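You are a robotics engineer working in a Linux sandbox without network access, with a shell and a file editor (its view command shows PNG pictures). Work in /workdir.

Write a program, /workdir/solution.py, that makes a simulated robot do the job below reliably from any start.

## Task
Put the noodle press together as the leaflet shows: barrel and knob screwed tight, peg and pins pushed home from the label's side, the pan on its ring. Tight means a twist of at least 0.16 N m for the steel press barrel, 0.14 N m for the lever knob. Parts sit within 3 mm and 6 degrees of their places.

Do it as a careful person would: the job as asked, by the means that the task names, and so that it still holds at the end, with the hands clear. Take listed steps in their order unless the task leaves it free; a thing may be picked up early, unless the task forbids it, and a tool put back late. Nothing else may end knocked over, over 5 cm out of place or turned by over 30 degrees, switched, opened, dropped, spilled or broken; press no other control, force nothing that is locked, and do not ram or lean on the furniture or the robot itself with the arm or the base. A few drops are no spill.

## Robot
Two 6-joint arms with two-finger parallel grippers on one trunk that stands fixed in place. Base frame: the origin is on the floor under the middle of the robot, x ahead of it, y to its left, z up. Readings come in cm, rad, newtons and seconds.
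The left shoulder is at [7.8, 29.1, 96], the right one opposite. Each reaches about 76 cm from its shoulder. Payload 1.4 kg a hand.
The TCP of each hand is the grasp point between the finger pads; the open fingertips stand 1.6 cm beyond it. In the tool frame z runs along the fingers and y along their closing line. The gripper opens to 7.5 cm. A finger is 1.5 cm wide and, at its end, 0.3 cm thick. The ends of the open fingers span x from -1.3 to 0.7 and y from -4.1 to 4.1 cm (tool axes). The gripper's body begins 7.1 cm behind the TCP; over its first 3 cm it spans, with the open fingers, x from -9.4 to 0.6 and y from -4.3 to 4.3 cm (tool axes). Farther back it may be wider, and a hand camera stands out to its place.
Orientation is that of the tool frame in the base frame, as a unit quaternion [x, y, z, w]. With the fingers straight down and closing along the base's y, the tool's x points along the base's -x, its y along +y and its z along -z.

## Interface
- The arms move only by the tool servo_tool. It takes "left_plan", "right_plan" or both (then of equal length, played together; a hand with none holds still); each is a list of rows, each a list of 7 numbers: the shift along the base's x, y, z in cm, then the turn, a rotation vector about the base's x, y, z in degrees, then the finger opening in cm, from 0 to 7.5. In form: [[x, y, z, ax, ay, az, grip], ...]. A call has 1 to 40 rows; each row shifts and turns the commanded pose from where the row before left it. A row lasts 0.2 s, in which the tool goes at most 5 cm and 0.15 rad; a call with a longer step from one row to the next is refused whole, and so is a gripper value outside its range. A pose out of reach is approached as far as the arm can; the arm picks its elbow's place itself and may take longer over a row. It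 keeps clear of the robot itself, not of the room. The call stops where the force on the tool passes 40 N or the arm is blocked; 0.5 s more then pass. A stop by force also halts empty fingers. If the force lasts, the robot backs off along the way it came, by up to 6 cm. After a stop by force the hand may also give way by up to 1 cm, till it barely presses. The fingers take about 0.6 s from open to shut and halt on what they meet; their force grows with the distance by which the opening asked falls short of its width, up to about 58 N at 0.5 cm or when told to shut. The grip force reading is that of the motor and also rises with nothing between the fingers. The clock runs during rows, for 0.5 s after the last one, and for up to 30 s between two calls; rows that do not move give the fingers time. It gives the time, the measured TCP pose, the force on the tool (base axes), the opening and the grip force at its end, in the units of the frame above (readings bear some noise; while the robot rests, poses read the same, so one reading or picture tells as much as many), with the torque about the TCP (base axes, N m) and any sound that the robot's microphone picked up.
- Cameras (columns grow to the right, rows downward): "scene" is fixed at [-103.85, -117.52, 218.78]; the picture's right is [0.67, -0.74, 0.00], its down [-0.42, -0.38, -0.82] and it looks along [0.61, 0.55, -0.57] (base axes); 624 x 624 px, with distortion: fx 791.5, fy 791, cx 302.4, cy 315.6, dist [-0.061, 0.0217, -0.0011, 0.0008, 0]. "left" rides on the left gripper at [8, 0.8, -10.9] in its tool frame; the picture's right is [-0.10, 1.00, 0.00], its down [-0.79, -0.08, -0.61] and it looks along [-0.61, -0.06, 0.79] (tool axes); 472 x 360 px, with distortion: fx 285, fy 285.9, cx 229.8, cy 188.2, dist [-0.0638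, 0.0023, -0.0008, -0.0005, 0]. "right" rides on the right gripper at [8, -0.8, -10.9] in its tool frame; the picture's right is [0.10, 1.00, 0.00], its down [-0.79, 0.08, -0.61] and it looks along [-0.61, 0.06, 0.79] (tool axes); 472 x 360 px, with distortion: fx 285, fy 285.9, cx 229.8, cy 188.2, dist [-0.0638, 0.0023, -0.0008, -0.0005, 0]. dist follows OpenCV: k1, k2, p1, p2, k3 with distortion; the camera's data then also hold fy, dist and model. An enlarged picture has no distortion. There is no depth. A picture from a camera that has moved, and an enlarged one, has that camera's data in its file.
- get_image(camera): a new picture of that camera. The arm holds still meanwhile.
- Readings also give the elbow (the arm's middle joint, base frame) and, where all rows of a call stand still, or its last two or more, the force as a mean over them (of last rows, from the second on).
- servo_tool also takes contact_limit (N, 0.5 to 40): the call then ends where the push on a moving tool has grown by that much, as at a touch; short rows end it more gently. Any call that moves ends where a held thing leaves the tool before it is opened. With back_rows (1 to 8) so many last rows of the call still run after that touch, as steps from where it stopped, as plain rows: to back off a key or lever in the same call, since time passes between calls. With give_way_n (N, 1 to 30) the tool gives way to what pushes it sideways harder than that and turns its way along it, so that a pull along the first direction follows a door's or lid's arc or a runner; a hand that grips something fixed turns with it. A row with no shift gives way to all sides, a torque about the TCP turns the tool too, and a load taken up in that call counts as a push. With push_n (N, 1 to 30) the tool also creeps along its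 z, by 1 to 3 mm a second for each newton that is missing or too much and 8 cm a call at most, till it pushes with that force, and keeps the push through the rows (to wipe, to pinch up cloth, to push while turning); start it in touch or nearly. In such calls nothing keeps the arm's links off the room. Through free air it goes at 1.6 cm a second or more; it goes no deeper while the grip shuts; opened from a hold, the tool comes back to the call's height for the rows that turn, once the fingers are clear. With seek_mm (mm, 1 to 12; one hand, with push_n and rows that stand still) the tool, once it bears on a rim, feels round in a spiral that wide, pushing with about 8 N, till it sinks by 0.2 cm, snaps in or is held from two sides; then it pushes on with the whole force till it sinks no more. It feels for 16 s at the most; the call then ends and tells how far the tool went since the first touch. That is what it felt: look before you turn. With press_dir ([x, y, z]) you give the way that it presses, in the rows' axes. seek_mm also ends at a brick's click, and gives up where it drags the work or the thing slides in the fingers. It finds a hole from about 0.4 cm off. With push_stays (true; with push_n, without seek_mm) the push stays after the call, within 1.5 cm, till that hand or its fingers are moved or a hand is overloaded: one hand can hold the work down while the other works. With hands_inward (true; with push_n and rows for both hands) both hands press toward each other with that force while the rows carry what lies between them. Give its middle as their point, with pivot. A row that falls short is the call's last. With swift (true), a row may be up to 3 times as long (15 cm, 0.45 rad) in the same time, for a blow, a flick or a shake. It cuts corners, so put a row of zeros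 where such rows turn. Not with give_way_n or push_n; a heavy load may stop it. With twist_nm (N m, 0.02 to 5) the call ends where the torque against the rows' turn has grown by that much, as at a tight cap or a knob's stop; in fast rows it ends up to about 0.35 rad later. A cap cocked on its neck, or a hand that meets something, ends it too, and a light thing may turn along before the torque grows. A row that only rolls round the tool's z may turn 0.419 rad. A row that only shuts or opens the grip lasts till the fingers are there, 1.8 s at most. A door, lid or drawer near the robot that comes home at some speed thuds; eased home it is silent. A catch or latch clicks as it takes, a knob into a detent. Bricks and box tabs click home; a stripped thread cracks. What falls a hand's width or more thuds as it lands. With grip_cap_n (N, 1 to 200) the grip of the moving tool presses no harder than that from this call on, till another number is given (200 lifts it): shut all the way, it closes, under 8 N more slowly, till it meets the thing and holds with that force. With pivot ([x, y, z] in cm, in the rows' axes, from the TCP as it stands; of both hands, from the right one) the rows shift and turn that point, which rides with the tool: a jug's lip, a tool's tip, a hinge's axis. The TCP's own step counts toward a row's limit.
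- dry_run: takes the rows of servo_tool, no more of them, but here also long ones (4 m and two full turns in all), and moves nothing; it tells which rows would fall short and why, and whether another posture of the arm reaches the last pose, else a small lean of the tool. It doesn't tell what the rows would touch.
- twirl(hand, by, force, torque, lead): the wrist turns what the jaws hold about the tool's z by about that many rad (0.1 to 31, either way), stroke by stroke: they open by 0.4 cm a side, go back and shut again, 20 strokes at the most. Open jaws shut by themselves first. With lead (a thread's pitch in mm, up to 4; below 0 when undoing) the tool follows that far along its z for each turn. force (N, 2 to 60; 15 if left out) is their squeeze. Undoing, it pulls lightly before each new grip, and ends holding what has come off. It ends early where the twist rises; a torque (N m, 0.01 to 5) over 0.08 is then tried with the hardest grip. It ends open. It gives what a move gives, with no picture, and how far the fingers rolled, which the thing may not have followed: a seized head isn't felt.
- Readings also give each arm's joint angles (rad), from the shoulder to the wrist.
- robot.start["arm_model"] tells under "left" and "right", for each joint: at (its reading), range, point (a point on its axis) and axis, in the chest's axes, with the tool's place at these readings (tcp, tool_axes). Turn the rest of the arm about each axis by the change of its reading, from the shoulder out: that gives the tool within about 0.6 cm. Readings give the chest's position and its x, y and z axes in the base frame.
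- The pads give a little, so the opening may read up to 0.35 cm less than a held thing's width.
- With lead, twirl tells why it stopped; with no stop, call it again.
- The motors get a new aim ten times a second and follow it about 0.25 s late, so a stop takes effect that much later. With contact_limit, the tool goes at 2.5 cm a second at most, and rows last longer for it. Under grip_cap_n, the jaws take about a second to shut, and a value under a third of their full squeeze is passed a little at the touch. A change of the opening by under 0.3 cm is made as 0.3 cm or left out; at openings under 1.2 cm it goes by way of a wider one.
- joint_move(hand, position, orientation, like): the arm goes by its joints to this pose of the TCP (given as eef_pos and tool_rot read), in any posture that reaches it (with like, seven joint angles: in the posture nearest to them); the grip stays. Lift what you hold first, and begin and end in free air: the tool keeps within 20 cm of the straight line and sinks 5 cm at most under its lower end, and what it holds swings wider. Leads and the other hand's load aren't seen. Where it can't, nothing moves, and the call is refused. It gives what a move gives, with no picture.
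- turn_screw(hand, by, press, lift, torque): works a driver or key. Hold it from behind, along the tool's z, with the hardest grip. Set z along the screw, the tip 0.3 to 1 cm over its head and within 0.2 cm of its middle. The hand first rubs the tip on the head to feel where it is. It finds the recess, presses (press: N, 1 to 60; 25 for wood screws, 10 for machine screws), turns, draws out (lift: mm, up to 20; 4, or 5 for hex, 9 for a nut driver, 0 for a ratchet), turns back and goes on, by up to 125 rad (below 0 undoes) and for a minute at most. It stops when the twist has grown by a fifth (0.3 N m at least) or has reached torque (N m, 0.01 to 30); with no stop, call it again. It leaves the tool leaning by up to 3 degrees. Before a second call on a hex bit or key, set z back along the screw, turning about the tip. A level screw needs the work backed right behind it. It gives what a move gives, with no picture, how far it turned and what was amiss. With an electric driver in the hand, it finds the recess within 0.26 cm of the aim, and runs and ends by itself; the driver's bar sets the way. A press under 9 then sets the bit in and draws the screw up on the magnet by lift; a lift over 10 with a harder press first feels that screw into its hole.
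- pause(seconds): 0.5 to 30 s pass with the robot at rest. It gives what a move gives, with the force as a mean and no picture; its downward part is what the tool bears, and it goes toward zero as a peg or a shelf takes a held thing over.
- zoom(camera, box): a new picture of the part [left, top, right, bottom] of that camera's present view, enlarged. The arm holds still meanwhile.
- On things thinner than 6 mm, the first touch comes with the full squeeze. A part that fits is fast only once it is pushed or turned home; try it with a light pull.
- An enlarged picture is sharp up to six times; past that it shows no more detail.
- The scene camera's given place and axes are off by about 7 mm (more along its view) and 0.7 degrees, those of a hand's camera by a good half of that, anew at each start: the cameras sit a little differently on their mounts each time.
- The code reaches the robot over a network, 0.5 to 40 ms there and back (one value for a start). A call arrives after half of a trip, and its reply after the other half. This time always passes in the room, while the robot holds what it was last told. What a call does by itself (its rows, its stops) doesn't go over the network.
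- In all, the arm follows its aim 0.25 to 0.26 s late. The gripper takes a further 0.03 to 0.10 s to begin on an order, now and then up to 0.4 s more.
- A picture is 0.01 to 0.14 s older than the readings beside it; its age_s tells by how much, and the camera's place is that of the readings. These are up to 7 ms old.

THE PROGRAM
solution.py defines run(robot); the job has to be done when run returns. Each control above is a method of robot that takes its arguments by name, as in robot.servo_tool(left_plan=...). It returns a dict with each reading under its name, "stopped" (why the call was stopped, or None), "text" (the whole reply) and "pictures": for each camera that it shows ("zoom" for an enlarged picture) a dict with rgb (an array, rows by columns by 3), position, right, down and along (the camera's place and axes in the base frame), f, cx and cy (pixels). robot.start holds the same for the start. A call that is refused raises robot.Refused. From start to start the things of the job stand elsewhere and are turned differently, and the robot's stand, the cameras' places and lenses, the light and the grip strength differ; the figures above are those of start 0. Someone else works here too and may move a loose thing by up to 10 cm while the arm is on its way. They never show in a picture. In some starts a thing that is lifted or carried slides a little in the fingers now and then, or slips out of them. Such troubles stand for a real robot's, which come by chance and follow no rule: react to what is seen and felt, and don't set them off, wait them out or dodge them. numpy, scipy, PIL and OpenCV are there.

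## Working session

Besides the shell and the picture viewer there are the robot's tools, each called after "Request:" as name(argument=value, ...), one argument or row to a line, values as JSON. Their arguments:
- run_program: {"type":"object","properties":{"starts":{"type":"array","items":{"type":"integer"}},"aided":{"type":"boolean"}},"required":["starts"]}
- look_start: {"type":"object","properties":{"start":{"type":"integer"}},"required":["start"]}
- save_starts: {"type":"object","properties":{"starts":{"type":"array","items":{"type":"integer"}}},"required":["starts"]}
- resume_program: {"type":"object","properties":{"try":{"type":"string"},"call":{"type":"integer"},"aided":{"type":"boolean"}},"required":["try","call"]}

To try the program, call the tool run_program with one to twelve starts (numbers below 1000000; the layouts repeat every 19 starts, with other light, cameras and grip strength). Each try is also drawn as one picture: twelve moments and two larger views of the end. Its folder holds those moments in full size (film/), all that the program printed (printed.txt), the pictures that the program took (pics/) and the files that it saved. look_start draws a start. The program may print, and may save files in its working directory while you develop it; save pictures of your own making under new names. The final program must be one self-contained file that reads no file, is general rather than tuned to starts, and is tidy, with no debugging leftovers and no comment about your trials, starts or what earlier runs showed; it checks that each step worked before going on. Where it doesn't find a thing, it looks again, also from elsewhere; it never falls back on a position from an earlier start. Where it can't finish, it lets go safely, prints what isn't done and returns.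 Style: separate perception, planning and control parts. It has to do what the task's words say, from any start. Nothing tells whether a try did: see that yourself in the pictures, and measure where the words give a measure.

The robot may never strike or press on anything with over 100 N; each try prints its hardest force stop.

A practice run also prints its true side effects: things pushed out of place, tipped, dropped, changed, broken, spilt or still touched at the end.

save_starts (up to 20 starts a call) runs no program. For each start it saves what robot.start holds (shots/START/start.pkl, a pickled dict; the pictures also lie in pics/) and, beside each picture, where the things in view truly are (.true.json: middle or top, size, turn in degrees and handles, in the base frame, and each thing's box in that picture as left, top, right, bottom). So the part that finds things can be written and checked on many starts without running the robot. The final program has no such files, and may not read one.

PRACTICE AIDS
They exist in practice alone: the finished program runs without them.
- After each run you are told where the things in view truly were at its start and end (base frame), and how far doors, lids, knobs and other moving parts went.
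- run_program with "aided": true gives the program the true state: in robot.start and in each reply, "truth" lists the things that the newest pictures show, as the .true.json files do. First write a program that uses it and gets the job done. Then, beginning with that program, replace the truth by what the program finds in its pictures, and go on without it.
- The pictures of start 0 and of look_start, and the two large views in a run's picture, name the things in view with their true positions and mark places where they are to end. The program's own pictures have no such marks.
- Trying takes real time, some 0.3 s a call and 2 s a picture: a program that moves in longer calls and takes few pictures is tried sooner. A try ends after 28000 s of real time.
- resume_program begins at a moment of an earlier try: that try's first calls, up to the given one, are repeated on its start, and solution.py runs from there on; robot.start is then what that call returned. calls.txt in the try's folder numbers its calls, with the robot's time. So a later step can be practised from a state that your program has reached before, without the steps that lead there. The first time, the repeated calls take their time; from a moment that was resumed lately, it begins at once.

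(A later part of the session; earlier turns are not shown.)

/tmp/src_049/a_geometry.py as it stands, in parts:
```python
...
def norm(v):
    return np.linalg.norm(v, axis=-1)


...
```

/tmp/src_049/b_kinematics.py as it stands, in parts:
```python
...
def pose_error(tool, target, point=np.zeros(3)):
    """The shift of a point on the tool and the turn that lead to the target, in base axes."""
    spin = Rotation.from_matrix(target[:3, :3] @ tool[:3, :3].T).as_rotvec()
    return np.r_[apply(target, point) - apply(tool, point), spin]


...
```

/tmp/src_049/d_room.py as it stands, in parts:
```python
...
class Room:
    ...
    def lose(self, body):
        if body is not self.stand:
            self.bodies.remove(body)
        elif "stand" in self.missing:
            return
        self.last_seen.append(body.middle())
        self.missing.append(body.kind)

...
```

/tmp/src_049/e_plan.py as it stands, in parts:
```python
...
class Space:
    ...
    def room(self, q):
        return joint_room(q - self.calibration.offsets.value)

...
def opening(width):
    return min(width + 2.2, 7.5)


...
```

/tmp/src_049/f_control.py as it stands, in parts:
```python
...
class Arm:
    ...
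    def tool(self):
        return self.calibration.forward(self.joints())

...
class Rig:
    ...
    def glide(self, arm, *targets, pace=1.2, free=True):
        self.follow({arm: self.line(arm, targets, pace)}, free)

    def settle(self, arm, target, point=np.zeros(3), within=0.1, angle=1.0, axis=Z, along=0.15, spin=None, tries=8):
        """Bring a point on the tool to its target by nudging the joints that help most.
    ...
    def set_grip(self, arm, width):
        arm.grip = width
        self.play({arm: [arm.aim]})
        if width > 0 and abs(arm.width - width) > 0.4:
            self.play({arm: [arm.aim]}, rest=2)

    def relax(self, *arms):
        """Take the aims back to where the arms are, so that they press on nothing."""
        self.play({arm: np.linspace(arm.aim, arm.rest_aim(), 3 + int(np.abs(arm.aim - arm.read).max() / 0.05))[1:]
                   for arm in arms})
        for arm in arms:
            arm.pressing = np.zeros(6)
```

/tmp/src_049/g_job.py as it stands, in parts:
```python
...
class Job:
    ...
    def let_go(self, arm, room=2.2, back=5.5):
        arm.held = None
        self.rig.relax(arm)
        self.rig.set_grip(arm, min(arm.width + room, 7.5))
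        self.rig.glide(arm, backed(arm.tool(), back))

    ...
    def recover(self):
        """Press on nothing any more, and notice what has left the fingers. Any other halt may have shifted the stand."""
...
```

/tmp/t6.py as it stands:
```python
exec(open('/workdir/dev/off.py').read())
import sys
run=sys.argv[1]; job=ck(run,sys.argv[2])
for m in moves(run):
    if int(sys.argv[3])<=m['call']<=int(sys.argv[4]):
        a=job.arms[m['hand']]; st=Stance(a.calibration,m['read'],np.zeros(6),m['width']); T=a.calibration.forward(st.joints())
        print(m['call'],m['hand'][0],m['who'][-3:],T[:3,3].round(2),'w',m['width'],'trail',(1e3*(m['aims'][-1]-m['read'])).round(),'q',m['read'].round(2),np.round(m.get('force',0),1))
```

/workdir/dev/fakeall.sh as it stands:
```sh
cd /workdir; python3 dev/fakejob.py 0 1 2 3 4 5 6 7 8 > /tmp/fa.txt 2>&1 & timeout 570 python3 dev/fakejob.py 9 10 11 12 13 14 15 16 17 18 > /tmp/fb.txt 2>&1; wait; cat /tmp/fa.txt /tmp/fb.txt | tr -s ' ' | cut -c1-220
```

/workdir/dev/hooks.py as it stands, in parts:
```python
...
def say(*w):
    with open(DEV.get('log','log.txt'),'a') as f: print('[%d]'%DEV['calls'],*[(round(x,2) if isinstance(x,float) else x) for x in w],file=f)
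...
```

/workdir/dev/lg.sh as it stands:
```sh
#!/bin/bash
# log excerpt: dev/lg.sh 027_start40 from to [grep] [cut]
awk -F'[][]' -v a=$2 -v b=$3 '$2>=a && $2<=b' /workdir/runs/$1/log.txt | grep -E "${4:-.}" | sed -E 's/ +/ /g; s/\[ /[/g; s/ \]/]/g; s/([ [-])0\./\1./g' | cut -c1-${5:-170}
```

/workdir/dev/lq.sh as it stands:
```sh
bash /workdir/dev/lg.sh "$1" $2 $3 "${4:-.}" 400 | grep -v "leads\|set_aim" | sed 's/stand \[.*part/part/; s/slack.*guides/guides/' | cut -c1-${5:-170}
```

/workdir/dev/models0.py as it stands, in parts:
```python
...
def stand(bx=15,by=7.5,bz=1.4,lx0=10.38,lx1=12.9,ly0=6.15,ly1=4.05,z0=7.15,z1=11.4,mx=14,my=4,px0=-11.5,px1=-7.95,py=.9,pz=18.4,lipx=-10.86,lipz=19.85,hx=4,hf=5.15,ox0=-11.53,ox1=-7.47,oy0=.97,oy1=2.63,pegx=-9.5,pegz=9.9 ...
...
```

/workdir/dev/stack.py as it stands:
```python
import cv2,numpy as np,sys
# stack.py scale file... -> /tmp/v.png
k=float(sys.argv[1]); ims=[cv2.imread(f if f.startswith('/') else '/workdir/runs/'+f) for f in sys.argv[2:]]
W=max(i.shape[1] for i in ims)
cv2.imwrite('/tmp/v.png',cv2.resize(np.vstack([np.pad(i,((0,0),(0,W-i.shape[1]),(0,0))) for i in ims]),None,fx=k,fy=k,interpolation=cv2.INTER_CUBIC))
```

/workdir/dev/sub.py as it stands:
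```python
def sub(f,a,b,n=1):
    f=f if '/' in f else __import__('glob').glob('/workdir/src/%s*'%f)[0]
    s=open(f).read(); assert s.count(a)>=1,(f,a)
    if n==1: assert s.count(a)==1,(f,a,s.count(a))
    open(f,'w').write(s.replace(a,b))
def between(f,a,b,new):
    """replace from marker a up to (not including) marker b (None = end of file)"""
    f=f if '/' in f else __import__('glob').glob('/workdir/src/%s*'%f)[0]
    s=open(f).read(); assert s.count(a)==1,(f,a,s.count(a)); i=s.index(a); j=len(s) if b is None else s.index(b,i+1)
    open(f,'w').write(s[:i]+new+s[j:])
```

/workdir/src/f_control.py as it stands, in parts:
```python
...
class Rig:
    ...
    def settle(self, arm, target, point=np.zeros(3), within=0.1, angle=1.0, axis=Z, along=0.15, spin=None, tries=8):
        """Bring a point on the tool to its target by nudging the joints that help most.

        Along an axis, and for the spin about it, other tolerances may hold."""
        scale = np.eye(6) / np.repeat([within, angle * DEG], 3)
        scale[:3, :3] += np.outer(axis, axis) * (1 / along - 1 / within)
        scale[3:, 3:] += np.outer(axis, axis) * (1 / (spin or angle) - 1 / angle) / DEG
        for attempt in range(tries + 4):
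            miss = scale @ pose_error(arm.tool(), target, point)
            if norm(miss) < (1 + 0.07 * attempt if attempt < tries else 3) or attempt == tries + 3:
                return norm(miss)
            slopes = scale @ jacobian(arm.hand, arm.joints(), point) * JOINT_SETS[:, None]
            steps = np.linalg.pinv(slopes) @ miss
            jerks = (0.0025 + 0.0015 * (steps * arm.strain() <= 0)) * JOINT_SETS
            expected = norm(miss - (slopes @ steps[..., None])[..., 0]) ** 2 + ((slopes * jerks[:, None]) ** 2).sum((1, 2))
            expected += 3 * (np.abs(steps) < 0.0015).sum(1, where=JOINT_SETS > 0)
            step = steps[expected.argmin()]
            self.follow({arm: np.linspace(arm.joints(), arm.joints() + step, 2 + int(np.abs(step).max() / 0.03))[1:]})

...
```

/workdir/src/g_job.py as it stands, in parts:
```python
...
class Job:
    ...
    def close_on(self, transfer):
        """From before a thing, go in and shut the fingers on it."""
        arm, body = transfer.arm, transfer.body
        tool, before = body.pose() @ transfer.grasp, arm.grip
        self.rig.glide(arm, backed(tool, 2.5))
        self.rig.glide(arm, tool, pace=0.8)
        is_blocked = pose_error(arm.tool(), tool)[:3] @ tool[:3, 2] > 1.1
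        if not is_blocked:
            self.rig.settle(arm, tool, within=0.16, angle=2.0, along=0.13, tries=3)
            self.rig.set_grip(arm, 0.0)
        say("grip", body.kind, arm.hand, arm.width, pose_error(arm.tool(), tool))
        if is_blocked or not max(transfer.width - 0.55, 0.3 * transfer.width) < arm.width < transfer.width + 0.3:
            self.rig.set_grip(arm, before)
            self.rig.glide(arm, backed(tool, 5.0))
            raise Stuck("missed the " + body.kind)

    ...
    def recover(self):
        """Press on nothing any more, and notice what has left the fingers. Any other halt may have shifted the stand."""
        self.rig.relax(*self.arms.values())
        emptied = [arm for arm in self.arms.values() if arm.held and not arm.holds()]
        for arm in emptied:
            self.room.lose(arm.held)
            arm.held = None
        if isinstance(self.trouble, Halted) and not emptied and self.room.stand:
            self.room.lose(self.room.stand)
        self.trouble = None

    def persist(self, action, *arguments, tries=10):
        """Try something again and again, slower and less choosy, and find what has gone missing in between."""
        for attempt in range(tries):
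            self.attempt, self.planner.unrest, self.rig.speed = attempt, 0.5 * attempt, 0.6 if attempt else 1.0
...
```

```bash
cd /workdir && python3 dev/stack.py 1 049_start118/fit_0680_pin.jpg 047_start111/fit_0670_pin.jpg 047_start111/fit_0709_pin.jpg; python3 /tmp/t6.py 047_start111 lever 669 677;  python3 /tmp/t6.py 047_start111 lever 708 716; python3 /tmp/t6.py 049_start118 lever 679 690
```

```text
669 l ['go', 'travel', 'follow'] [45.73 54.32 80.54] w 3.65 trail [ -5.  23.   5.  -7. -16. -11.] q [-0.82  1.08  1.11  1.13  1.    1.26] [-0.3 -0.2  2.1]
671 l ['close_on', 'glide', 'follow'] [47.2  52.91 78.19] w 3.65 trail [ 10.  30. -32.   3. -19.   8.] q [-0.78  1.15  1.09  1.09  0.99  1.27] [-6.2 -5.3  2.5]
672 l ['close_on', 'glide', 'follow'] [47.8  51.17 75.81] w 3.65 trail [  7.  26.  -3.   2. -18.   7.] q [-0.74  1.18  1.13  1.01  0.98  1.3 ] [-2.4 -1.   1.8]
673 l ['close_on', 'settle', 'follow'] [48.28 51.67 76.15] w 3.65 trail [  5.  11. -10.   1. -13. -14.] q [-0.74  1.18  1.1   1.02  0.99  1.3 ] [-3.1 -3.5  1.5]
674 l ['close_on', 'settle', 'follow'] [47.76 51.16 75.85] w 3.65 trail [  5.  15.   3.   4.  -9. -11.] q [-0.74  1.2   1.09  1.06  0.98  1.29] [-4.  -3.8  1. ]
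675 l ['close_on', 'settle', 'follow'] [48.46 51.87 76.59] w 3.65 trail [  5.   9.  12.  -5. -10.  -7.] q [-0.74  1.2   1.05  1.07  0.98  1.29] [-5.9 -5.   2. ]
676 l ['grip', 'close_on', 'set_grip'] [48.52 51.82 76.69] w 0.0 trail [ 5.  9. 13. -7. -5. -8.] q [-0.74  1.2   1.05  1.07  0.98  1.29] [-4.8 -5.   1.9]
677 l ['grip', 'close_on', 'set_grip'] [48.52 51.82 76.7 ] w 3.81 trail [ 5. 10. 13. -7. -5. -9.] q [-0.74  1.2   1.05  1.07  0.98  1.29] [-4.  -3.9  1.9]
710 l ['close_on', 'glide', 'follow'] [50.74 38.21 78.16] w 3.81 trail [ 10.  23.   8. -11.  13.  13.] q [-0.32  0.89  1.39  0.74  1.04 -0.63] [0.7 0.3 2.2]
711 l ['close_on', 'glide', 'follow'] [51.26 37.18 76.42] w 3.81 trail [ 16.  27.  -4. -38.  14.  12.] q [-0.29  0.93  1.38  0.7   1.05 -0.59] [-7.5 -0.9  3.2]
712 l ['close_on', 'settle', 'follow'] [51.55 37.01 76.4 ] w 3.81 trail [  9.  35.  -5. -28. -22.   7.] q [-0.29  0.94  1.38  0.68  1.03 -0.59] [-5.4 -0.2  3.9]
713 l ['close_on', 'settle', 'follow'] [51.76 36.89 76.39] w 3.81 trail [  8.  38.  -3. -25. -13.   6.] q [-0.29  0.94  1.38  0.67  1.02 -0.59] [-4.2 -0.2  4.3]
714 l ['close_on', 'settle', 'follow'] [51.77 36.9  76.36] w 3.81 trail [  9.  40.   3. -23.  25.   4.] q [-0.29  0.94  1.38  0.68  1.02 -0.59] [-6.9 -1.4  4.8]
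715 l ['grip', 'close_on', 'set_grip'] [51.84 36.82 75.56] w 0.0 trail [  5.  19.  10. -11.  16. -14.] q [-0.29  0.96  1.37  0.67  1.03 -0.57] [-3.  -0.3  4.6]
716 l ['grip', 'close_on', 'set_grip'] [51.22 35.65 76.25] w 3.74 trail [ -0.  26.   9. -54.  62. -22.] q [-0.28  0.95  1.37  0.71  0.98 -0.56] [-2.5 -0.5  7.3]
681 r ['close_on', 'glide', 'follow'] [ 43.25 -13.69  78.08] w 3.82 trail [ 10.  17. -16. -20.  17.  13.] q [ 0.38  0.46  2.22 -0.03  1.24 -1.17] [-3.9 -3.   2.6]
682 r ['close_on', 'glide', 'follow'] [ 43.73 -12.78  76.3 ] w 3.82 trail [ 12.  35. -22. -36.  12.   7.] q [ 0.4   0.54  2.19 -0.08  1.27 -1.14] [-7.4 -4.4  8.2]
683 r ['close_on', 'settle', 'follow'] [ 43.72 -12.75  76.29] w 3.82 trail [  7.  44. -13. -55. -22.  -0.] q [ 0.4   0.54  2.19 -0.08  1.26 -1.13] [-7.2 -4.2 10.1]
684 r ['close_on', 'settle', 'follow'] [ 43.72 -12.74  76.27] w 3.82 trail [  6.  55. -12. -66. -29. -22.] q [ 0.4   0.54  2.19 -0.08  1.26 -1.14] [-9.2 -6.7 15.2]
685 r ['close_on', 'settle', 'follow'] [ 43.72 -12.73  76.25] w 3.82 trail [  6.  65. -12. -76. -36. -27.] q [ 0.4   0.54  2.19 -0.08  1.26 -1.14] [-10.5  -6.4  16.9]
686 r ['close_on', 'settle', 'follow'] [ 43.72 -12.73  76.24] w 3.82 trail [  8.  74. -12. -78. -37. -27.] q [ 0.4   0.54  2.19 -0.08  1.26 -1.14] [-12.8  -7.7  20.2]
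687 r ['close_on', 'settle', 'follow'] [ 43.72 -12.74  76.23] w 3.82 trail [  9.  76. -12. -80. -38. -21.] q [ 0.4   0.54  2.19 -0.08  1.25 -1.14] [-12.5  -8.5  21.7]
688 r ['close_on', 'settle', 'follow'] [ 43.72 -12.75  76.23] w 3.82 trail [  8.  79. -12. -80. -44. -30.] q [ 0.39  0.54  2.19 -0.08  1.25 -1.14] [-11.9  -8.   20.5]
689 r ['grip', 'close_on', 'set_grip'] [ 43.8  -12.07  75.58] w 0.0 trail [  5.  50.  -8. -47. -16. -19.] q [ 0.4   0.57  2.18 -0.11  1.22 -1.15] [-9.4 -5.4 15.6]
690 r ['grip', 'close_on', 'set_grip'] [ 45.28 -12.03  76.42] w 3.78 trail [ 10.  55.  -1.  -3. -33. -13.] q [ 0.39  0.57  2.18 -0.16  1.24 -1.16] [ 1.1 -0.6  1.4]
```

View /tmp/v.png

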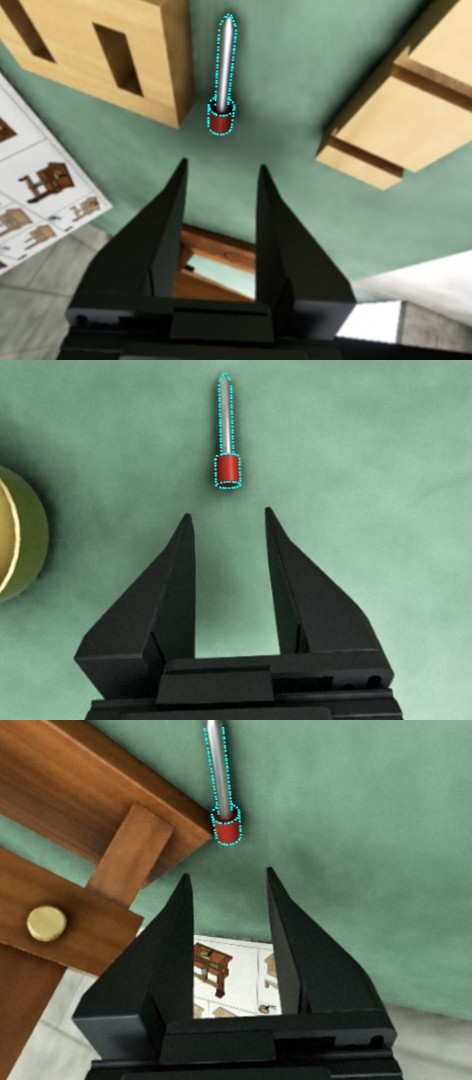

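```bash
cd /workdir && python3 /tmp/t6.py 049_start125 lever 668 850 | grep " r \[" | awk '{print}' | sed -e 's/trail.*//' | awk 'BEGIN{p=""} {w=$NF; if (p=="" || (w-p>0.15||p-w>0.15)) print; p=w}' | head -20; grep "^\[668\]" runs/049_start125/log.txt | cut -c1-600; bash dev/lq.sh 049_start125 669 850 | cut -c1-170 | head -30
```

```text
668 r ['grip', 'close_on', 'set_grip'] [19.84 -9.85 76.07] w 2.26 
669 r ['persist', 'recover', 'relax'] [19.75 -9.87 76.04] w 1.45 
843 r ['go', 'travel', 'follow'] [ 51.03 -33.5   81.4 ] w 3.86 
850 r ['grip', 'close_on', 'set_grip'] [ 51.46 -31.22  76.41] w 1.42 
[668] !! [] stopped in row 1 (right hand): the force on the tool passed its limit at 40 N (the readings are from after the stop); the commanded pose is now the measured one
[668] TROUBLE stopped in row 1 (right hand): the force on the tool passed its limit at 40 N (the readings are from after the stop); the commanded pose is now the measured one
[669] search ['pin', 'stand'] 3
[692] found [('barrel', array([36.72, 21.29, -2.75]), np.float64(1.0)), ('pin', array([51.54, -30.2 , -.14]), np.float64(0.99))]
[692] search ['pin'] 4
[722] found [('barrel', array([36.72, 21.29, -2.75]), np.float64(1.0)), ('pin', array([51.54, -30.2 , -.14]), np.float64(0.99))]
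[722] search ['pin'] 9
[787] found [('barrel', array([36.72, 21.29, -2.75]), np.float64(1.0)), ('pin', array([51.54, -30.2 , -.14]), np.float64(0.99))]
[787] search ['pin'] 9
[842] found [('barrel', array([36.72, 21.29, -2.75]), np.float64(1.0)), ('pin', array([51.54, -30.2 , -.14]), np.float64(0.99))]
[842] GIVEN UP ['pin']
[842] relay pin right [43.36 8.55 -1.05] 4.98 .0
[843] !! ['heard: thud, thud, thud, thud'] None
[844] refind pin .65 68 [-.03 .04 -.07 .01]
[844] paint pin .72 1212 .65
[850] grip pin right 1.42 [-.09 .07 -.12 . . -.]
```

```bash
cd /workdir && cat > /tmp/e.py <<'EOF'
exec(open('/workdir/dev/sub.py').read())
sub('f_','''        for attempt in range(tries + 4):
            miss = scale @ pose_error(arm.tool(), target, point)
            if norm(miss) < (1 + 0.07 * attempt if attempt < tries else 3) or attempt == tries + 3:
                return norm(miss)
''','''        miss = np.zeros(6)
        for attempt in itertools.count():
            before, miss = miss, scale @ pose_error(arm.tool(), target, point)
            has_jumped = norm(miss) > 3 and norm(miss - before) > 1.5
            if norm(miss) < 1 + 0.07 * attempt or attempt >= tries + 3 * has_jumped:
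                return norm(miss)
''')
sub('g_','''        """From before a thing, go in and shut the fingers on it."""
''','''        """From before a thing, go in and shut the fingers on it.

        A hand that stays high may rest a finger on the bench or a neighbour, so it goes on with a narrower opening."""
''')
sub('g_','''        self.rig.glide(arm, tool, pace=0.8)
        is_blocked = pose_error(arm.tool(), tool)[:3] @ tool[:3, 2] > 1.1
        if not is_blocked:
            self.rig.settle(arm, tool, within=0.16, angle=2.0, along=0.13, tries=3)
            self.rig.set_grip(arm, 0.0)
''','''        in_free_air = arm.bias, arm.friction
        self.rig.glide(arm, tool, pace=0.8)
        is_blocked = pose_error(arm.tool(), tool)[:3] @ tool[:3, 2] > 1.1
        while arm.grip and not is_blocked:
            self.rig.settle(arm, tool, within=0.16, angle=2.0, along=0.13, tries=3)
            arm.bias, arm.friction = in_free_air
            self.rig.relax(arm)
            stays_high = (arm.tool() - tool)[2, 3] > 0.22 and arm.grip > transfer.width + 1.2
            say("closing", stays_high, pose_error(arm.tool(), tool)[:3])
            self.rig.set_grip(arm, transfer.width + 0.8 if stays_high else 0.0)
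''')
sub('g_','''        """Press on nothing any more, and notice what has left the fingers. Any other halt may have shifted the stand."""
''','''        """Press on nothing any more, notice what has left the fingers, and free what they have shut on unawares.

        A halt for which no slip accounts may have shifted the stand."""
''')
sub('g_','''            self.room.lose(self.room.stand)
        self.trouble = None
''','''            self.room.lose(self.room.stand)
        for arm in self.arms.values():
            if not arm.held and arm.width > arm.grip + 0.5:
                self.let_go(arm, 1.0, 3.0)
        self.trouble = None
''')
EOF
python3 /tmp/e.py
python3 dev/build.py dev/hooks.py dev/exp1.py && bash dev/fakeall.sh 2>&1 | head -22; cat dev/build.py; cat dev/exp1.py dev/exp2.py
```

```text
3280 lines
0 OK 18s calls 446 sim 883 upri leve peg? die! | | | | upri | peg |0.3/99 | pin |0.3/99 pin |0.5/25 | knob | pan | 
1 OK 20s calls 430 sim 878 leve | | | | upri | peg |0.3/99 | pin |0.6/79 pin |0.6/79 PULL-head PULL-head head | knob | pan | 
2 OK 25s calls 481 sim 946 die upri leve pan die | barr | | | upri | peg |0.5/89 | pin |0.5/89 pin! |0.6/79 head | knob | | 
3 OK 18s calls 438 sim 875 die upri leve | | | | | peg |0.3/99 | pin |0.6/79 pin |0.6/79 head | knob | pan | 
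4 OK 17s calls 431 sim 874 die | barr | | upri! | upri | peg! |0.5/89 | pin |0.5/89 pin |0.6/79 head | knob | | 
5 OK 18s calls 386 sim 818 leve | | | | | |0.5/89 | pin |0.5/89 pin |0.6/79 head | knob | | 
6 OK 20s calls 411 sim 828 die leve pin? | | | | | peg |0.3/99 | |0.3/99 pin |0.5/89 PULL-head PULL-head head | knob | | 
7 OK 17s calls 403 sim 835 leve | | | | upri | peg |0.5/89 | |0.3/99 pin |0.6/79 PULL-head PULL-head | knob | pan | 
8 OK 23s calls 436 sim 865 leve peg | | | | upri | |0.3/99 | pin |0.5/89 pin |0.6/79 head | knob | pan | 
9 OK 20s calls 433 sim 868 knob upri | barr | | | | peg |0.3/99 leve | pin |0.6/79 pin |0.6/79 head | | | 
10 OK 20s calls 432 sim 863 upri leve? barr | | plun | | upri | peg |0.5/89 | |0.3/99 pin |0.3/99 head | knob | | 
11 OK 20s calls 444 sim 899 die leve | barr | | | upri | peg |0.5/89 | pin |0.5/89 pin! |0.6/79 head | knob | pan | 
12 OK 17s calls 405 sim 819 plun leve peg pan | | | | | |0.3/99 | pin |0.3/99 pin |0.6/79 head | | | 
13 OK 15s calls 385 sim 772 leve! peg | | plun | | | |0.3/99 | pin |0.3/99 pin |0.6/79 | | pan | 
14 OK 19s calls 429 sim 893 upri upri leve? peg | | | | | |0.3/99 leve | |0.3/99 pin |0.6/79 head | knob | pan | 
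15 OK 16s calls 398 sim 807 die | | | | | peg |0.3/99 leve | |0.3/99 pin |0.3/99 head | knob | pan | 
16 OK 16s calls 407 sim 834 leve pin | | | | | peg |0.5/89 | |0.6/79 pin |0.5/89 head | knob | pan | 
17 OK 20s calls 441 sim 897 die leve | | | | upri | peg |0.5/89 | pin |0.5/89 pin |0.6/79 head | knob | pan | 
18 OK 17s calls 409 sim 821 leve | | | | | peg |0.3/99 | pin |0.3/99 pin |0.3/99 PULL-head PULL-head head | | | 
"""python3 dev/build.py [dev files...] : concatenates src (+ dev extras) into solution.py"""
import glob,sys
src=''.join(open(f).read() for f in sorted(glob.glob('/workdir/src/*.py')))
for f in sys.argv[1:]: src+='\n\n'+(open(f).read() if f.endswith('.py') else f)
open('/workdir/solution.py','w').write(src); compile(src,'solution.py','exec'); print(len(src.split('\n')),'lines')
def run(robot):
    robot=Spy(robot); job=None
    try:
        if robot.start['time']>0: job=auto_restore(robot); upgrade(job)
        else:
            job=Job(robot); job.persist(job.take_stock)
            say([(b.kind,place_of(b.pose()).round(2)) for b in job.room.bodies],job.room.missing)
            checkpoint(job,'cal')
        if not job.room.seated: job.persist(job.place_stand); checkpoint(job,'stand')
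        for i in todo(job): job.persist(job.install,SEQUENCE[i]); job.at=i+1; checkpoint(job,label(i))
    except Exception as e: say(traceback.format_exc()); print(repr(e))
    try:
        job.stand_back()
    except Exception as e: say(traceback.format_exc()); print(repr(e))
    print('END',DEV['calls'],len(job.done))
def last_look(job):
    arm=job.arms['left']; job.park(job.arms['right']); arm.grip=0.0
    job.go(arm,job.planner.view(arm,apply(job.room.stand.pose(),[(2,-4,12),(4,-5,4),(15,0,22)]),(42,55),[job.room.stand.pose()[:3,0],Z],lowest=15)); snap(job,'end',['left'])
def upgrade(job):
    job.planner.unrest=0.0; job.trouble=None; job.rig.speed=1.0
    if not hasattr(job,'sights'):
        job.sights,job.focus,job.fast=[],None,False
    for a in job.arms.values():
        if not hasattr(a,'doubt'): a.doubt=2.0; a.bias=np.zeros(6)
def run(robot):
    robot=Spy(robot); job=auto_restore(robot); job.planner.unrest=0.0; job.trouble=None; job.rig.speed=1.0
    try:
        for i in todo(job)[:NSTEPS]: job.persist(job.install,SEQUENCE[i],tries=10); job.at=i+1; checkpoint(job,label(i))
    except Exception as e: say(traceback.format_exc()); print(repr(e))
    print('END',DEV['calls'],len(job.done))
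```

Request:
run_program(
  starts=[129,130,131,132,133,134,135,136,137,138,139,144],
)

```text
start 129: the program ran to its end; ended at 2101 s after 1104 calls; force stops 0; side effects: none; picture: runs/050_start129/film.png
truly, at the start (base frame, cm): noodle press stand middle [52.1, 24.1, 83.9], turned 91.0 degrees; brass noodle die middle [30.9, 12.7, 75.2], turned -130.0 degrees; forked plunger middle [22.5, 40.3, 79.0], turned 56.0 degrees; press upright middle [34.2, -25.3, 82.5], turned -36.0 degrees; press upright middle [33.1, 4.2, 82.5], turned -46.0 degrees; head block middle [58.2, -15.7, 74.9], turned -16.0 degrees; press lever middle [38.7, 52.4, 75.3], turned 49.0 degrees; long wooden peg middle [35.8, -14.6, 74.6], turned -174.0 degrees; red-headed steel pin middle [22.6, 6.1, 74.6], turned 18.0 degrees; red-headed steel pin middle [41.3, -24.6, 74.6], turned 110.0 degrees; small noodle pan middle [60.1, 56.2, 76.0], turned 153.0 degrees; steel press barrel middle [32.3, 33.7, 76.5], turned -48.0 degrees; lever knob middle [56.4, -6.3, 75.7], turned -96.0 degrees; pin rest middle [29.5, -10.0, 75.0], turned -90.0 degrees; slotted block middle [47.0, -7.0, 75.3], turned -90.0 degrees
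truly, at the end (base frame, cm): noodle press stand middle [41.0, 23.1, 83.9], turned -156.0 degrees; brass noodle die middle [37.3, 21.5, 85.9], turned 144.0 degrees; forked plunger middle [37.3, 21.5, 90.0], turned 24.0 degrees; press upright middle [49.0, 28.6, 91.0], turned 24.0 degrees; press upright middle [50.4, 25.3, 91.0], turned 24.0 degrees; head block middle [49.7, 27.0, 98.4], turned -156.0 degrees; press lever middle [38.0, 21.8, 93.8], turned -156.0 degrees; long wooden peg middle [49.4, 27.6, 84.0], turned -156.0 degrees; red-headed steel pin middle [49.4, 27.6, 93.8], turned -156.0 degrees; red-headed steel pin middle [37.4, 21.4, 93.8], turned -156.0 degrees; small noodle pan middle [35.9, 25.0, 77.6], turned -157.0 degrees; steel press barrel middle [37.3, 21.5, 89.0], turned 4.0 degrees
END 1104 12

start 130: the program ran to its end; ended at 2026 s after 1156 calls; force stops 0; side effects: none; picture: runs/050_start130/film.png
truly, at the start (base frame, cm): noodle press stand middle [51.2, 23.5, 83.9], turned 40.0 degrees; brass noodle die middle [33.8, 50.8, 75.2], turned 117.0 degrees; forked plunger middle [27.9, 65.5, 79.0], turned -18.0 degrees; press upright middle [30.0, -20.6, 82.5], turned -173.0 degrees; press upright middle [48.9, -8.7, 82.5], turned -163.0 degrees; head block middle [49.6, -20.5, 74.9], turned -47.0 degrees; press lever middle [31.2, 24.8, 75.3], turned -92.0 degrees; long wooden peg middle [28.1, -8.2, 74.6], turned -176.0 degrees; red-headed steel pin middle [27.5, 18.6, 74.6], turned 1.0 degrees; red-headed steel pin middle [41.8, -14.4, 74.6], turned 13.0 degrees; small noodle pan middle [63.2, 60.3, 76.0], turned 48.0 degrees; steel press barrel middle [44.3, 44.6, 76.5], turned 78.0 degrees; lever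 knob middle [70.3, -6.9, 75.7], turned 176.0 degrees; pin rest middle [34.5, -5.0, 75.0], turned -90.0 degrees; slotted block middle [52.0, -2.0, 75.3], turned -90.0 degrees
truly, at the end (base frame, cm): noodle press stand middle [40.1, 22.9, 83.9], turned -155.0 degrees; brass noodle die middle [36.5, 21.2, 85.9], turned -94.0 degrees; forked plunger middle [36.6, 21.2, 90.0], turned 26.0 degrees; press upright middle [47.9, 28.6, 91.0], turned -155.0 degrees; press upright middle [49.5, 25.4, 91.0], turned -155.0 degrees; head block middle [48.7, 27.0, 98.4], turned -155.0 degrees; press lever middle [37.1, 21.6, 93.8], turned -154.0 degrees; long wooden peg middle [48.4, 27.7, 84.0], turned -155.0 degrees; red-headed steel pin middle [48.3, 27.7, 93.8], turned -153.0 degrees; red-headed steel pin middle [36.6, 21.2, 93.8], turned -154.0 degrees; small noodle pan middle [34.9, 24.7, 77.6], turned -155.0 degrees; steel press barrel middle [36.5, 21.2, 89.0], turned 120.0 degrees
END 1156 12

start 131: the program ran to its end; ended at 2156 s after 1261 calls; force stops 0; side effects: none; picture: runs/050_start131/film.png
truly, at the start (base frame, cm): noodle press stand middle [51.9, 7.3, 83.9], turned -105.0 degrees; brass noodle die middle [29.3, 29.5, 75.2], turned -165.0 degrees; forked plunger middle [31.4, 36.9, 79.0], turned -175.0 degrees; press upright middle [28.5, -13.1, 82.5], turned 62.0 degrees; press upright middle [51.6, -31.0, 82.5], turned -9.0 degrees; head block middle [68.3, -23.8, 74.9], turned -154.0 degrees; press lever middle [32.8, 8.3, 75.3], turned -111.0 degrees; long wooden peg middle [27.2, -21.8, 74.6], turned -31.0 degrees; red-headed steel pin middle [65.7, -14.0, 74.6], turned -41.0 degrees; red-headed steel pin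 middle [58.7, -34.0, 74.6], turned 132.0 degrees; small noodle pan middle [61.9, 44.1, 76.0], turned 33.0 degrees; steel press barrel middle [38.5, 40.5, 76.5], turned 74.0 degrees; lever knob middle [38.1, -37.5, 75.7], turned 179.0 degrees; pin rest middle [34.5, -20.0, 75.0], turned -90.0 degrees; slotted block middle [52.0, -17.0, 75.3], turned -90.0 degrees
truly, at the end (base frame, cm): noodle press stand middle [41.9, 22.8, 83.9], turned -157.0 degrees; brass noodle die middle [38.2, 21.2, 85.9], turned 143.0 degrees; forked plunger middle [38.2, 21.2, 90.0], turned -158.0 degrees; press upright middle [51.3, 24.8, 91.0], turned -157.0 degrees; press upright middle [49.9, 28.2, 91.0], turned 23.0 degrees; head block middle [50.6, 26.5, 98.4], turned -157.0 degrees; press lever middle [38.9, 21.5, 93.8], turned -157.0 degrees; red-headed steel pin middle [38.2, 21.1, 93.8], turned -158.0 degrees; small noodle pan middle [36.6, 24.7, 77.6], turned -157.0 degrees; steel press barrel middle [38.2, 21.2, 89.0], turned -173.0 degrees; pin rest middle [34.5, -20.0, 75.0], turned -90.0 degrees
END 1261 12

start 132: the program ran to its end; ended at 2150 s after 1216 calls; force stops 0; side effects: none; picture: runs/050_start132/film.png
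truly, at the start (base frame, cm): noodle press stand middle [51.6, 12.3, 83.9], turned -13.0 degrees; brass noodle die middle [39.3, 37.1, 75.2], turned 67.0 degrees; forked plunger middle [28.7, 44.2, 79.0], turned -57.0 degrees; press upright middle [41.8, -13.8, 82.5], turned -167.0 degrees; press upright middle [51.2, -15.3, 82.5], turned -159.0 degrees; head block middle [73.2, -9.9, 74.9], turned -104.0 degrees; press lever middle [30.4, 22.1, 75.3], turned -80.0 degrees; long wooden peg middle [27.3, -18.9, 74.6], turned 151.0 degrees; red-headed steel pin middle [60.4, -21.7, 74.6], turned 112.0 degrees; red-headed steel pin middle [36.4, -26.8, 74.6], turned 112.0 degrees; small noodle pan middle [54.9, 54.5, 76.0], turned -114.0 degrees; steel press barrel middle [35.7, 47.9, 76.5], turned 6.0 degrees; lever knob middle [28.4, -5.4, 75.7], turned -80.0 degrees; pin rest middle [34.5, -10.0, 75.0], turned -90.0 degrees; slotted block middle [52.0, -7.0, 75.3], turned -90.0 degrees
truly, at the end (base frame, cm): noodle press stand middle [41.4, 23.0, 83.9], turned -160.0 degrees; brass noodle die middle [37.7, 21.7, 85.9], turned 79.0 degrees; forked plunger middle [37.7, 21.7, 90.0], turned -160.0 degrees; press upright middle [51.0, 24.5, 91.0], turned -160.0 degrees; press upright middle [49.7, 27.9, 91.0], turned -160.0 degrees; head block middle [50.3, 26.2, 98.4], turned -160.0 degrees; press lever middle [38.3, 21.9, 93.8], turned -160.0 degrees; red-headed steel pin middle [37.8, 21.5, 93.8], turned -160.0 degrees; red-headed steel pin middle [50.1, 26.8, 93.8], turned -160.0 degrees; small noodle pan middle [36.4, 25.0, 77.6], turned -160.0 degrees; steel press barrel middle [37.7, 21.7, 89.0], turned 40.0 degrees; lever knob middle [26.6, 17.7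, 95.8], turned 121.0 degrees
END 1216 12

start 133: the program ran to its end; ended at 2098 s after 1165 calls; force stops 0; side effects: none; picture: runs/050_start133/film.png
truly, at the start (base frame, cm): noodle press stand middle [52.9, 15.2, 83.9], turned -87.0 degrees; brass noodle die middle [61.3, 42.9, 75.2], turned -36.0 degrees; forked plunger middle [52.4, 40.1, 79.0], turned 163.0 degrees; press upright middle [55.1, -18.6, 82.5], turned 0.0 degrees; press upright middle [36.4, 24.6, 82.5], turned -130.0 degrees; head block middle [34.7, 3.2, 74.9], turned -87.0 degrees; press lever middle [27.9, 31.1, 75.3], turned 93.0 degrees; long wooden peg middle [29.9, 10.4, 74.6], turned -104.0 degrees; red-headed steel pin middle [30.4, -24.8, 74.6], turned -137.0 degrees; red-headed steel pin middle [56.5, -25.8, 74.6], turned 82.0 degrees; small noodle pan middle [44.6, 57.0, 76.0], turned -162.0 degrees; steel press barrel middle [38.3, 40.7, 76.5], turned 119.0 degrees; lever knob middle [63.6, -7.6, 75.7], turned -87.0 degrees; pin rest middle [34.5, -10.0, 75.0], turned -90.0 degrees; slotted block middle [52.0, -7.0, 75.3], turned -90.0 degrees
truly, at the end (base frame, cm): noodle press stand middle [42.6, 23.2, 83.9], turned -157.0 degrees; brass noodle die middle [38.9, 21.7, 85.9], turned -157.0 degrees; forked plunger middle [38.9, 21.7, 90.0], turned -157.0 degrees; press upright middle [50.6, 28.6, 91.0], turned 23.0 degrees; press upright middle [52.0, 25.3, 91.0], turned -157.0 degrees; head block middle [51.3, 26.9, 98.4], turned 23.0 degrees; press lever middle [39.5, 22.0, 93.8], turned -157.0 degrees; long wooden peg middle [51.0, 27.6, 84.0], turned -157.0 degrees; red-headed steel pin middle [51.0, 27.6, 93.8], turned -157.0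 degrees; red-headed steel pin middle [39.0, 21.6, 93.8], turned -157.0 degrees; small noodle pan middle [37.3, 25.1, 77.6], turned -157.0 degrees; steel press barrel middle [38.9, 21.7, 89.0], turned 153.0 degrees; lever knob middle [28.0, 17.2, 95.8], turned -79.0 degrees
END 1165 12

start 134: the program ran to its end; ended at 2005 s after 1201 calls; force stops 0; side effects: none; picture: runs/050_start134/film.png
truly, at the start (base frame, cm): noodle press stand middle [54.1, 26.9, 83.9], turned 94.0 degrees; brass noodle die middle [31.6, 51.6, 75.2], turned -62.0 degrees; forked plunger middle [60.4, 7.5, 79.0], turned 64.0 degrees; press upright middle [31.9, -4.3, 82.5], turned -28.0 degrees; press upright middle [65.6, -12.3, 82.5], turned -102.0 degrees; head block middle [67.7, 1.0, 74.9], turned -164.0 degrees; press lever middle [34.5, 22.0, 75.3], turned -109.0 degrees; long wooden peg middle [44.8, 1.9, 74.6], turned 5.0 degrees; red-headed steel pin middle [55.4, -13.0, 74.6], turned -114.0 degrees; red-headed steel pin middle [49.3, -20.5, 74.6], turned -123.0 degrees; small noodle pan middle [59.0, 62.0, 76.0], turned 5.0 degrees; steel press barrel middle [44.6, 49.3, 76.5], turned -71.0 degrees; lever knob middle [40.3, -18.2, 75.7], turned -148.0 degrees
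truly, at the end (base frame, cm): noodle press stand middle [41.2, 22.3, 83.9], turned -156.0 degrees; brass noodle die middle [37.6, 20.7, 85.9], turned 145.0 degrees; forked plunger middle [37.6, 20.7, 90.0], turned 24.0 degrees; press upright middle [50.6, 24.6, 91.0], turned 24.0 degrees; press upright middle [49.1, 27.8, 91.0], turned -155.0 degrees; head block middle [49.9, 26.1, 98.4], turned 24.0 degrees; press lever middle [38.2, 21.0, 93.8], turned -156.0 degrees; long wooden peg middle [49.6, 26.9, 84.0], turned -156.0 degrees; red-headed steel pin middle [49.6, 26.8, 93.8], turned -156.0 degrees; red-headed steel pin middle [37.7, 20.6, 93.8], turned -156.0 degrees; small noodle pan middle [36.0, 24.2, 77.6], turned -156.0 degrees; steel press barrel middle [37.6, 20.7, 89.0], turned 71.0 degrees; lever knob middle [26.9, 15.9, 95.8], turned -97.0 degrees
END 1201 12

start 135: the program ran to its end; ended at 970 s after 525 calls; force stops 0; side effects: none; picture: runs/050_start135/film.png
truly, at the start (base frame, cm): noodle press stand middle [55.0, 10.3, 83.9], turned 77.0 degrees; brass noodle die middle [32.2, 25.0, 75.2], turned 68.0 degrees; forked plunger middle [30.9, 52.9, 79.0], turned 44.0 degrees; press upright middle [32.6, 5.9, 82.5], turned -73.0 degrees; press upright middle [46.2, -36.0, 82.5], turned 36.0 degrees; head block middle [61.0, -27.3, 74.9], turned -173.0 degrees; press lever middle [25.9, 15.4, 75.3], turned -88.0 degrees; long wooden peg middle [41.1, -16.1, 74.6], turned -170.0 degrees; red-headed steel pin middle [32.6, -17.0, 75.6], turned -72.0 degrees; red-headed steel pin middle [50.1, -24.4, 74.6], turned -1.0 degrees; small noodle pan middle [51.7, 45.6, 76.0], turned -160.0 degrees; steel press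 barrel middle [33.2, 42.6, 76.5], turned -13.0 degrees; lever knob middle [61.9, -13.1, 75.7], turned 88.0 degrees; pin rest middle [33.1, -16.8, 75.0], turned -72.0 degrees
truly, at the end (base frame, cm): noodle press stand middle [40.5, 22.4, 83.9], turned -156.0 degrees; brass noodle die middle [36.8, 20.7, 85.9], turned 23.0 degrees; forked plunger middle [36.8, 20.7, 90.0], turned 24.0 degrees; press upright middle [49.9, 24.6, 91.0], turned 23.0 degrees; press upright middle [61.6, 3.9, 76.0], turned -176.0 degrees; head block middle [61.0, -27.3, 74.9], turned -173.0 degrees; press lever middle [41.5, 37.6, 75.3], turned -169.0 degrees; long wooden peg middle [41.1, -16.1, 74.6], turned -170.0 degrees; red-headed steel pin middle [32.6, -17.0, 75.6], turned -72.0 degrees; red-headed steel pin middle [50.1, -24.4, 74.6], turned -1.0 degrees; small noodle pan middle [47.0, 57.3, 76.0], turned -124.0 degrees; steel press barrel middle [36.8, 20.7, 89.0], turned 146.0 degrees; lever knob middle [61.9, -13.1, 75.7], turned 88.0 degrees
Stuck('no room for the left arm')
END 525 4

start 136: the program ran to its end; ended at 2451 s after 1382 calls; force stops 0; side effects: none; picture: runs/050_start136/film.png
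truly, at the start (base frame, cm): noodle press stand middle [55.5, 28.0, 83.9], turned -90.0 degrees; brass noodle die middle [36.5, 18.5, 75.2], turned -77.0 degrees; forked plunger middle [68.1, 19.8, 79.0], turned 118.0 degrees; press upright middle [69.3, 3.5, 82.5], turned -97.0 degrees; press upright middle [31.9, 8.1, 82.5], turned 28.0 degrees; head block middle [54.7, -10.1, 74.9], turned -9.0 degrees; press lever middle [43.8, 26.5, 75.3], turned -84.0 degrees; long wooden peg middle [46.8, -6.8, 74.6], turned 15.0 degrees; red-headed steel pin middle [39.0, 0.0, 75.6], turned -90.0 degrees; red-headed steel pin middle [32.6, -10.9, 74.6], turned -98.0 degrees; small noodle pan middle [48.6, 65.2, 76.0], turned 111.0 degrees; steel press barrel middle [38.1, 50.5, 76.5], turned 31.0 degrees; lever knob middle [40.3, -13.6, 75.7], turned -7.0 degrees; pin rest middle [39.5, 0.0, 75.0], turned -90.0 degrees; slotted block middle [57.0, 3.0, 75.3], turned -90.0 degrees
truly, at the end (base frame, cm): noodle press stand middle [41.0, 22.9, 83.9], turned -158.0 degrees; brass noodle die middle [37.2, 21.4, 85.9], turned -38.0 degrees; press upright middle [49.1, 28.1, 91.0], turned -158.0 degrees; press upright middle [50.4, 24.9, 91.0], turned 22.0 degrees; head block middle [49.7, 26.5, 98.4], turned 22.0 degrees; press lever middle [37.9, 21.7, 93.8], turned -158.0 degrees; small noodle pan middle [35.7, 24.8, 77.6], turned -157.0 degrees; lever knob middle [26.4, 17.1, 95.8], turned -80.0 degrees
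END 1382 12

start 137: the program ran to its end; ended at 1983 s after 1156 calls; force stops 0; side effects: none; picture: runs/050_start137/film.png
truly, at the start (base frame, cm): noodle press stand middle [49.9, 6.5, 83.9], turned 117.0 degrees; brass noodle die middle [47.2, 28.9, 75.2], turned -36.0 degrees; forked plunger middle [25.8, 5.2, 79.0], turned -130.0 degrees; press upright middle [55.0, -24.9, 82.5], turned 10.0 degrees; press upright middle [67.6, -25.1, 82.5], turned 175.0 degrees; head block middle [52.3, -33.3, 74.9], turned -176.0 degrees; press lever middle [32.6, 46.9, 75.3], turned 112.0 degrees; long wooden peg middle [35.9, -16.0, 75.6], turned -96.0 degrees; red-headed steel pin middle [34.8, -38.3, 74.6], turned -176.0 degrees; red-headed steel pin middle [43.8, -16.3, 74.6], turned -180.0 degrees; small noodle pan middle [56.5, 48.5, 76.0], turned -84.0 degrees; steel press barrel middle [63.4, 32.7, 76.5], turned 82.0 degrees; pin rest middle [34.5, -20.9, 75.0], turned -96.0 degrees; slotted block middle [52.0, -17.0, 75.3], turned -90.0 degrees
truly, at the end (base frame, cm): noodle press stand middle [40.5, 23.1, 83.9], turned -157.0 degrees; brass noodle die middle [36.8, 21.5, 85.9], turned -157.0 degrees; press upright middle [48.6, 28.5, 91.0], turned 24.0 degrees; press upright middle [50.0, 25.2, 91.0], turned -157.0 degrees; head block middle [49.3, 26.8, 98.4], turned -157.0 degrees; press lever middle [37.5, 21.9, 93.8], turned -157.0 degrees; long wooden peg middle [49.0, 27.5, 84.0], turned -157.0 degrees; red-headed steel pin middle [49.0, 27.5, 93.8], turned -156.0 degrees; small noodle pan middle [35.3, 24.9, 77.6], turned -156.0 degrees; steel press barrel middle [36.8, 21.5, 89.0], turned -24.0 degrees; lever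 knob middle [26.1, 17.0, 95.8], turned 172.0 degrees
END 1156 12

start 138: the program ran to its end; ended at 1945 s after 1146 calls; force stops 0; side effects: none; picture: runs/050_start138/film.png
truly, at the start (base frame, cm): noodle press stand middle [58.1, 21.0, 83.9], turned 87.0 degrees; brass noodle die middle [32.1, 48.2, 75.2], turned 176.0 degrees; forked plunger middle [68.6, 52.8, 79.0], turned -170.0 degrees; press upright middle [48.6, 2.2, 82.5], turned 148.0 degrees; press upright middle [44.9, 10.2, 82.5], turned -44.0 degrees; head block middle [75.1, -16.1, 74.9], turned -87.0 degrees; press lever middle [36.7, 17.8, 75.3], turned -97.0 degrees; long wooden peg middle [29.6, -6.4, 74.6], turned 47.0 degrees; red-headed steel pin middle [46.3, -18.7, 74.6], turned 14.0 degrees; red-headed steel pin middle [53.6, -29.9, 74.6], turned -36.0 degrees; small noodle pan middle [49.4, 53.7, 76.0], turned -57.0 degrees; steel press barrel middle [32.6, 55.8, 76.5], turned 177.0 degrees; lever knob middle [38.5, -29.4, 75.7], turned -91.0 degrees; pin rest middle [39.5, -10.0, 75.0], turned -90.0 degrees; slotted block middle [57.0, -7.0, 75.3], turned -90.0 degrees
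truly, at the end (base frame, cm): noodle press stand middle [41.5, 22.5, 83.9], turned -156.0 degrees; brass noodle die middle [37.9, 20.8, 85.9], turned -96.0 degrees; forked plunger middle [37.9, 20.8, 90.0], turned -156.0 degrees; press upright middle [50.9, 24.8, 91.0], turned -155.0 degrees; press upright middle [49.4, 28.1, 91.0], turned 25.0 degrees; head block middle [50.1, 26.4, 98.4], turned -155.0 degrees; press lever middle [38.4, 21.1, 93.8], turned -155.0 degrees; long wooden peg middle [49.9, 27.1, 84.0], turned -155.0 degrees; red-headed steel pin middle [38.0, 20.7, 93.8], turned -156.0 degrees; red-headed steel pin middle [49.8, 27.1, 93.8], turned -155.0 degrees; small noodle pan middle [36.2, 24.2, 77.6], turned -156.0 degrees; steel press barrel middle [37.9, 20.8, 89.0], turned 162.0 degrees; lever knob middle [27.1, 15.9, 95.8], turned -7.0 degrees
END 1146 12

start 139: the program ran to its end; ended at 2118 s after 1243 calls; force stops 0; side effects: none; picture: runs/050_start139/film.png
truly, at the start (base frame, cm): noodle press stand middle [52.0, 23.8, 83.9], turned -94.0 degrees; brass noodle die middle [28.7, 19.8, 75.2], turned 119.0 degrees; forked plunger middle [36.1, 65.8, 79.0], turned -17.0 degrees; press upright middle [29.2, -4.5, 82.5], turned 93.0 degrees; press upright middle [49.9, -11.5, 82.5], turned -154.0 degrees; head block middle [74.6, -9.6, 74.9], turned -159.0 degrees; press lever middle [37.8, 44.0, 75.3], turned 91.0 degrees; long wooden peg middle [32.8, -20.9, 74.6], turned 119.0 degrees; red-headed steel pin middle [36.2, 21.8, 74.6], turned 150.0 degrees; red-headed steel pin middle [52.3, -20.3, 74.6], turned -78.0 degrees; small noodle pan middle [64.7, 61.7, 76.0], turned -74.0 degrees; steel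 press barrel middle [31.5, 57.5, 76.5], turned -113.0 degrees; lever knob middle [36.6, -28.8, 75.7], turned 76.0 degrees; pin rest middle [34.5, -5.0, 75.0], turned -90.0 degrees; slotted block middle [52.0, -2.0, 75.3], turned -90.0 degrees
truly, at the end (base frame, cm): noodle press stand middle [42.0, 23.0, 83.9], turned -157.0 degrees; brass noodle die middle [38.3, 21.4, 85.9], turned 83.0 degrees; forked plunger middle [38.3, 21.4, 90.0], turned 22.0 degrees; press upright middle [51.4, 25.0, 91.0], turned -157.0 degrees; press upright middle [50.0, 28.3, 91.0], turned -157.0 degrees; press lever middle [38.9, 21.7, 93.8], turned -157.0 degrees; long wooden peg middle [50.4, 27.5, 84.0], turned -157.0 degrees; red-headed steel pin middle [50.4, 27.3, 93.8], turned -156.0 degrees; red-headed steel pin middle [38.3, 21.3, 93.8], turned -157.0 degrees; small noodle pan middle [36.8, 24.8, 77.6], turned -157.0 degrees; steel press barrel middle [38.3, 21.4, 89.0], turned 12.0 degrees; lever knob middle [27.4, 16.9, 95.8], turned -102.0 degrees
END 1243 12

start 144: the program ran to its end; ended at 5166 s after 2345 calls; force stops 0; side effects: none; picture: runs/050_start144/film.png
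truly, at the start (base frame, cm): noodle press stand middle [45.0, 14.5, 83.9], turned -91.0 degrees; brass noodle die middle [57.7, 25.8, 75.2], turned -74.0 degrees; forked plunger middle [43.8, 43.6, 79.0], turned -164.0 degrees; press upright middle [54.1, -23.5, 82.5], turned 98.0 degrees; press upright middle [58.1, 7.4, 82.5], turned -131.0 degrees; head block middle [42.3, -28.3, 74.9], turned 106.0 degrees; press lever middle [30.4, 21.6, 75.3], turned -93.0 degrees; long wooden peg middle [36.0, -10.5, 74.6], turned 25.0 degrees; red-headed steel pin middle [59.1, -30.1, 74.6], turned 117.0 degrees; red-headed steel pin middle [20.0, -13.0, 74.6], turned -176.0 degrees; small noodle pan middle [35.3, 57.0, 76.0], turned 131.0 degrees; steel press barrel middle [62.8, 41.6, 76.5], turned 130.0 degrees; lever knob middle [57.2, -16.5, 75.7], turned -39.0 degrees; pin rest middle [29.5, -15.0, 75.0], turned -90.0 degrees; slotted block middle [47.0, -12.0, 75.3], turned -90.0 degrees
truly, at the end (base frame, cm): noodle press stand middle [40.8, 22.7, 83.9], turned -158.0 degrees; brass noodle die middle [37.1, 21.2, 85.9], turned -38.0 degrees; forked plunger middle [37.1, 21.2, 90.0], turned -158.0 degrees; press upright middle [48.9, 28.0, 91.0], turned 22.0 degrees; press upright middle [50.3, 24.6, 91.0], turned -158.0 degrees; head block middle [49.6, 26.3, 98.4], turned 22.0 degrees; press lever middle [37.8, 21.5, 93.8], turned -158.0 degrees; long wooden peg middle [49.3, 26.9, 84.0], turned -158.0 degrees; red-headed steel pin middle [37.1, 21.1, 93.8], turned -158.0 degrees; red-headed steel pin middle [49.3, 27.0, 93.8], turned -158.0 degrees; small noodle pan middle [35.3, 57.0, 76.0], turned 131.0 degrees; steel press barrel middle [37.1, 21.2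, 89.0], turned -67.0 degrees; lever knob middle [26.2, 16.9, 95.8], turned 33.0 degrees
Stuck("can't find the pin")
END 2345 10
```

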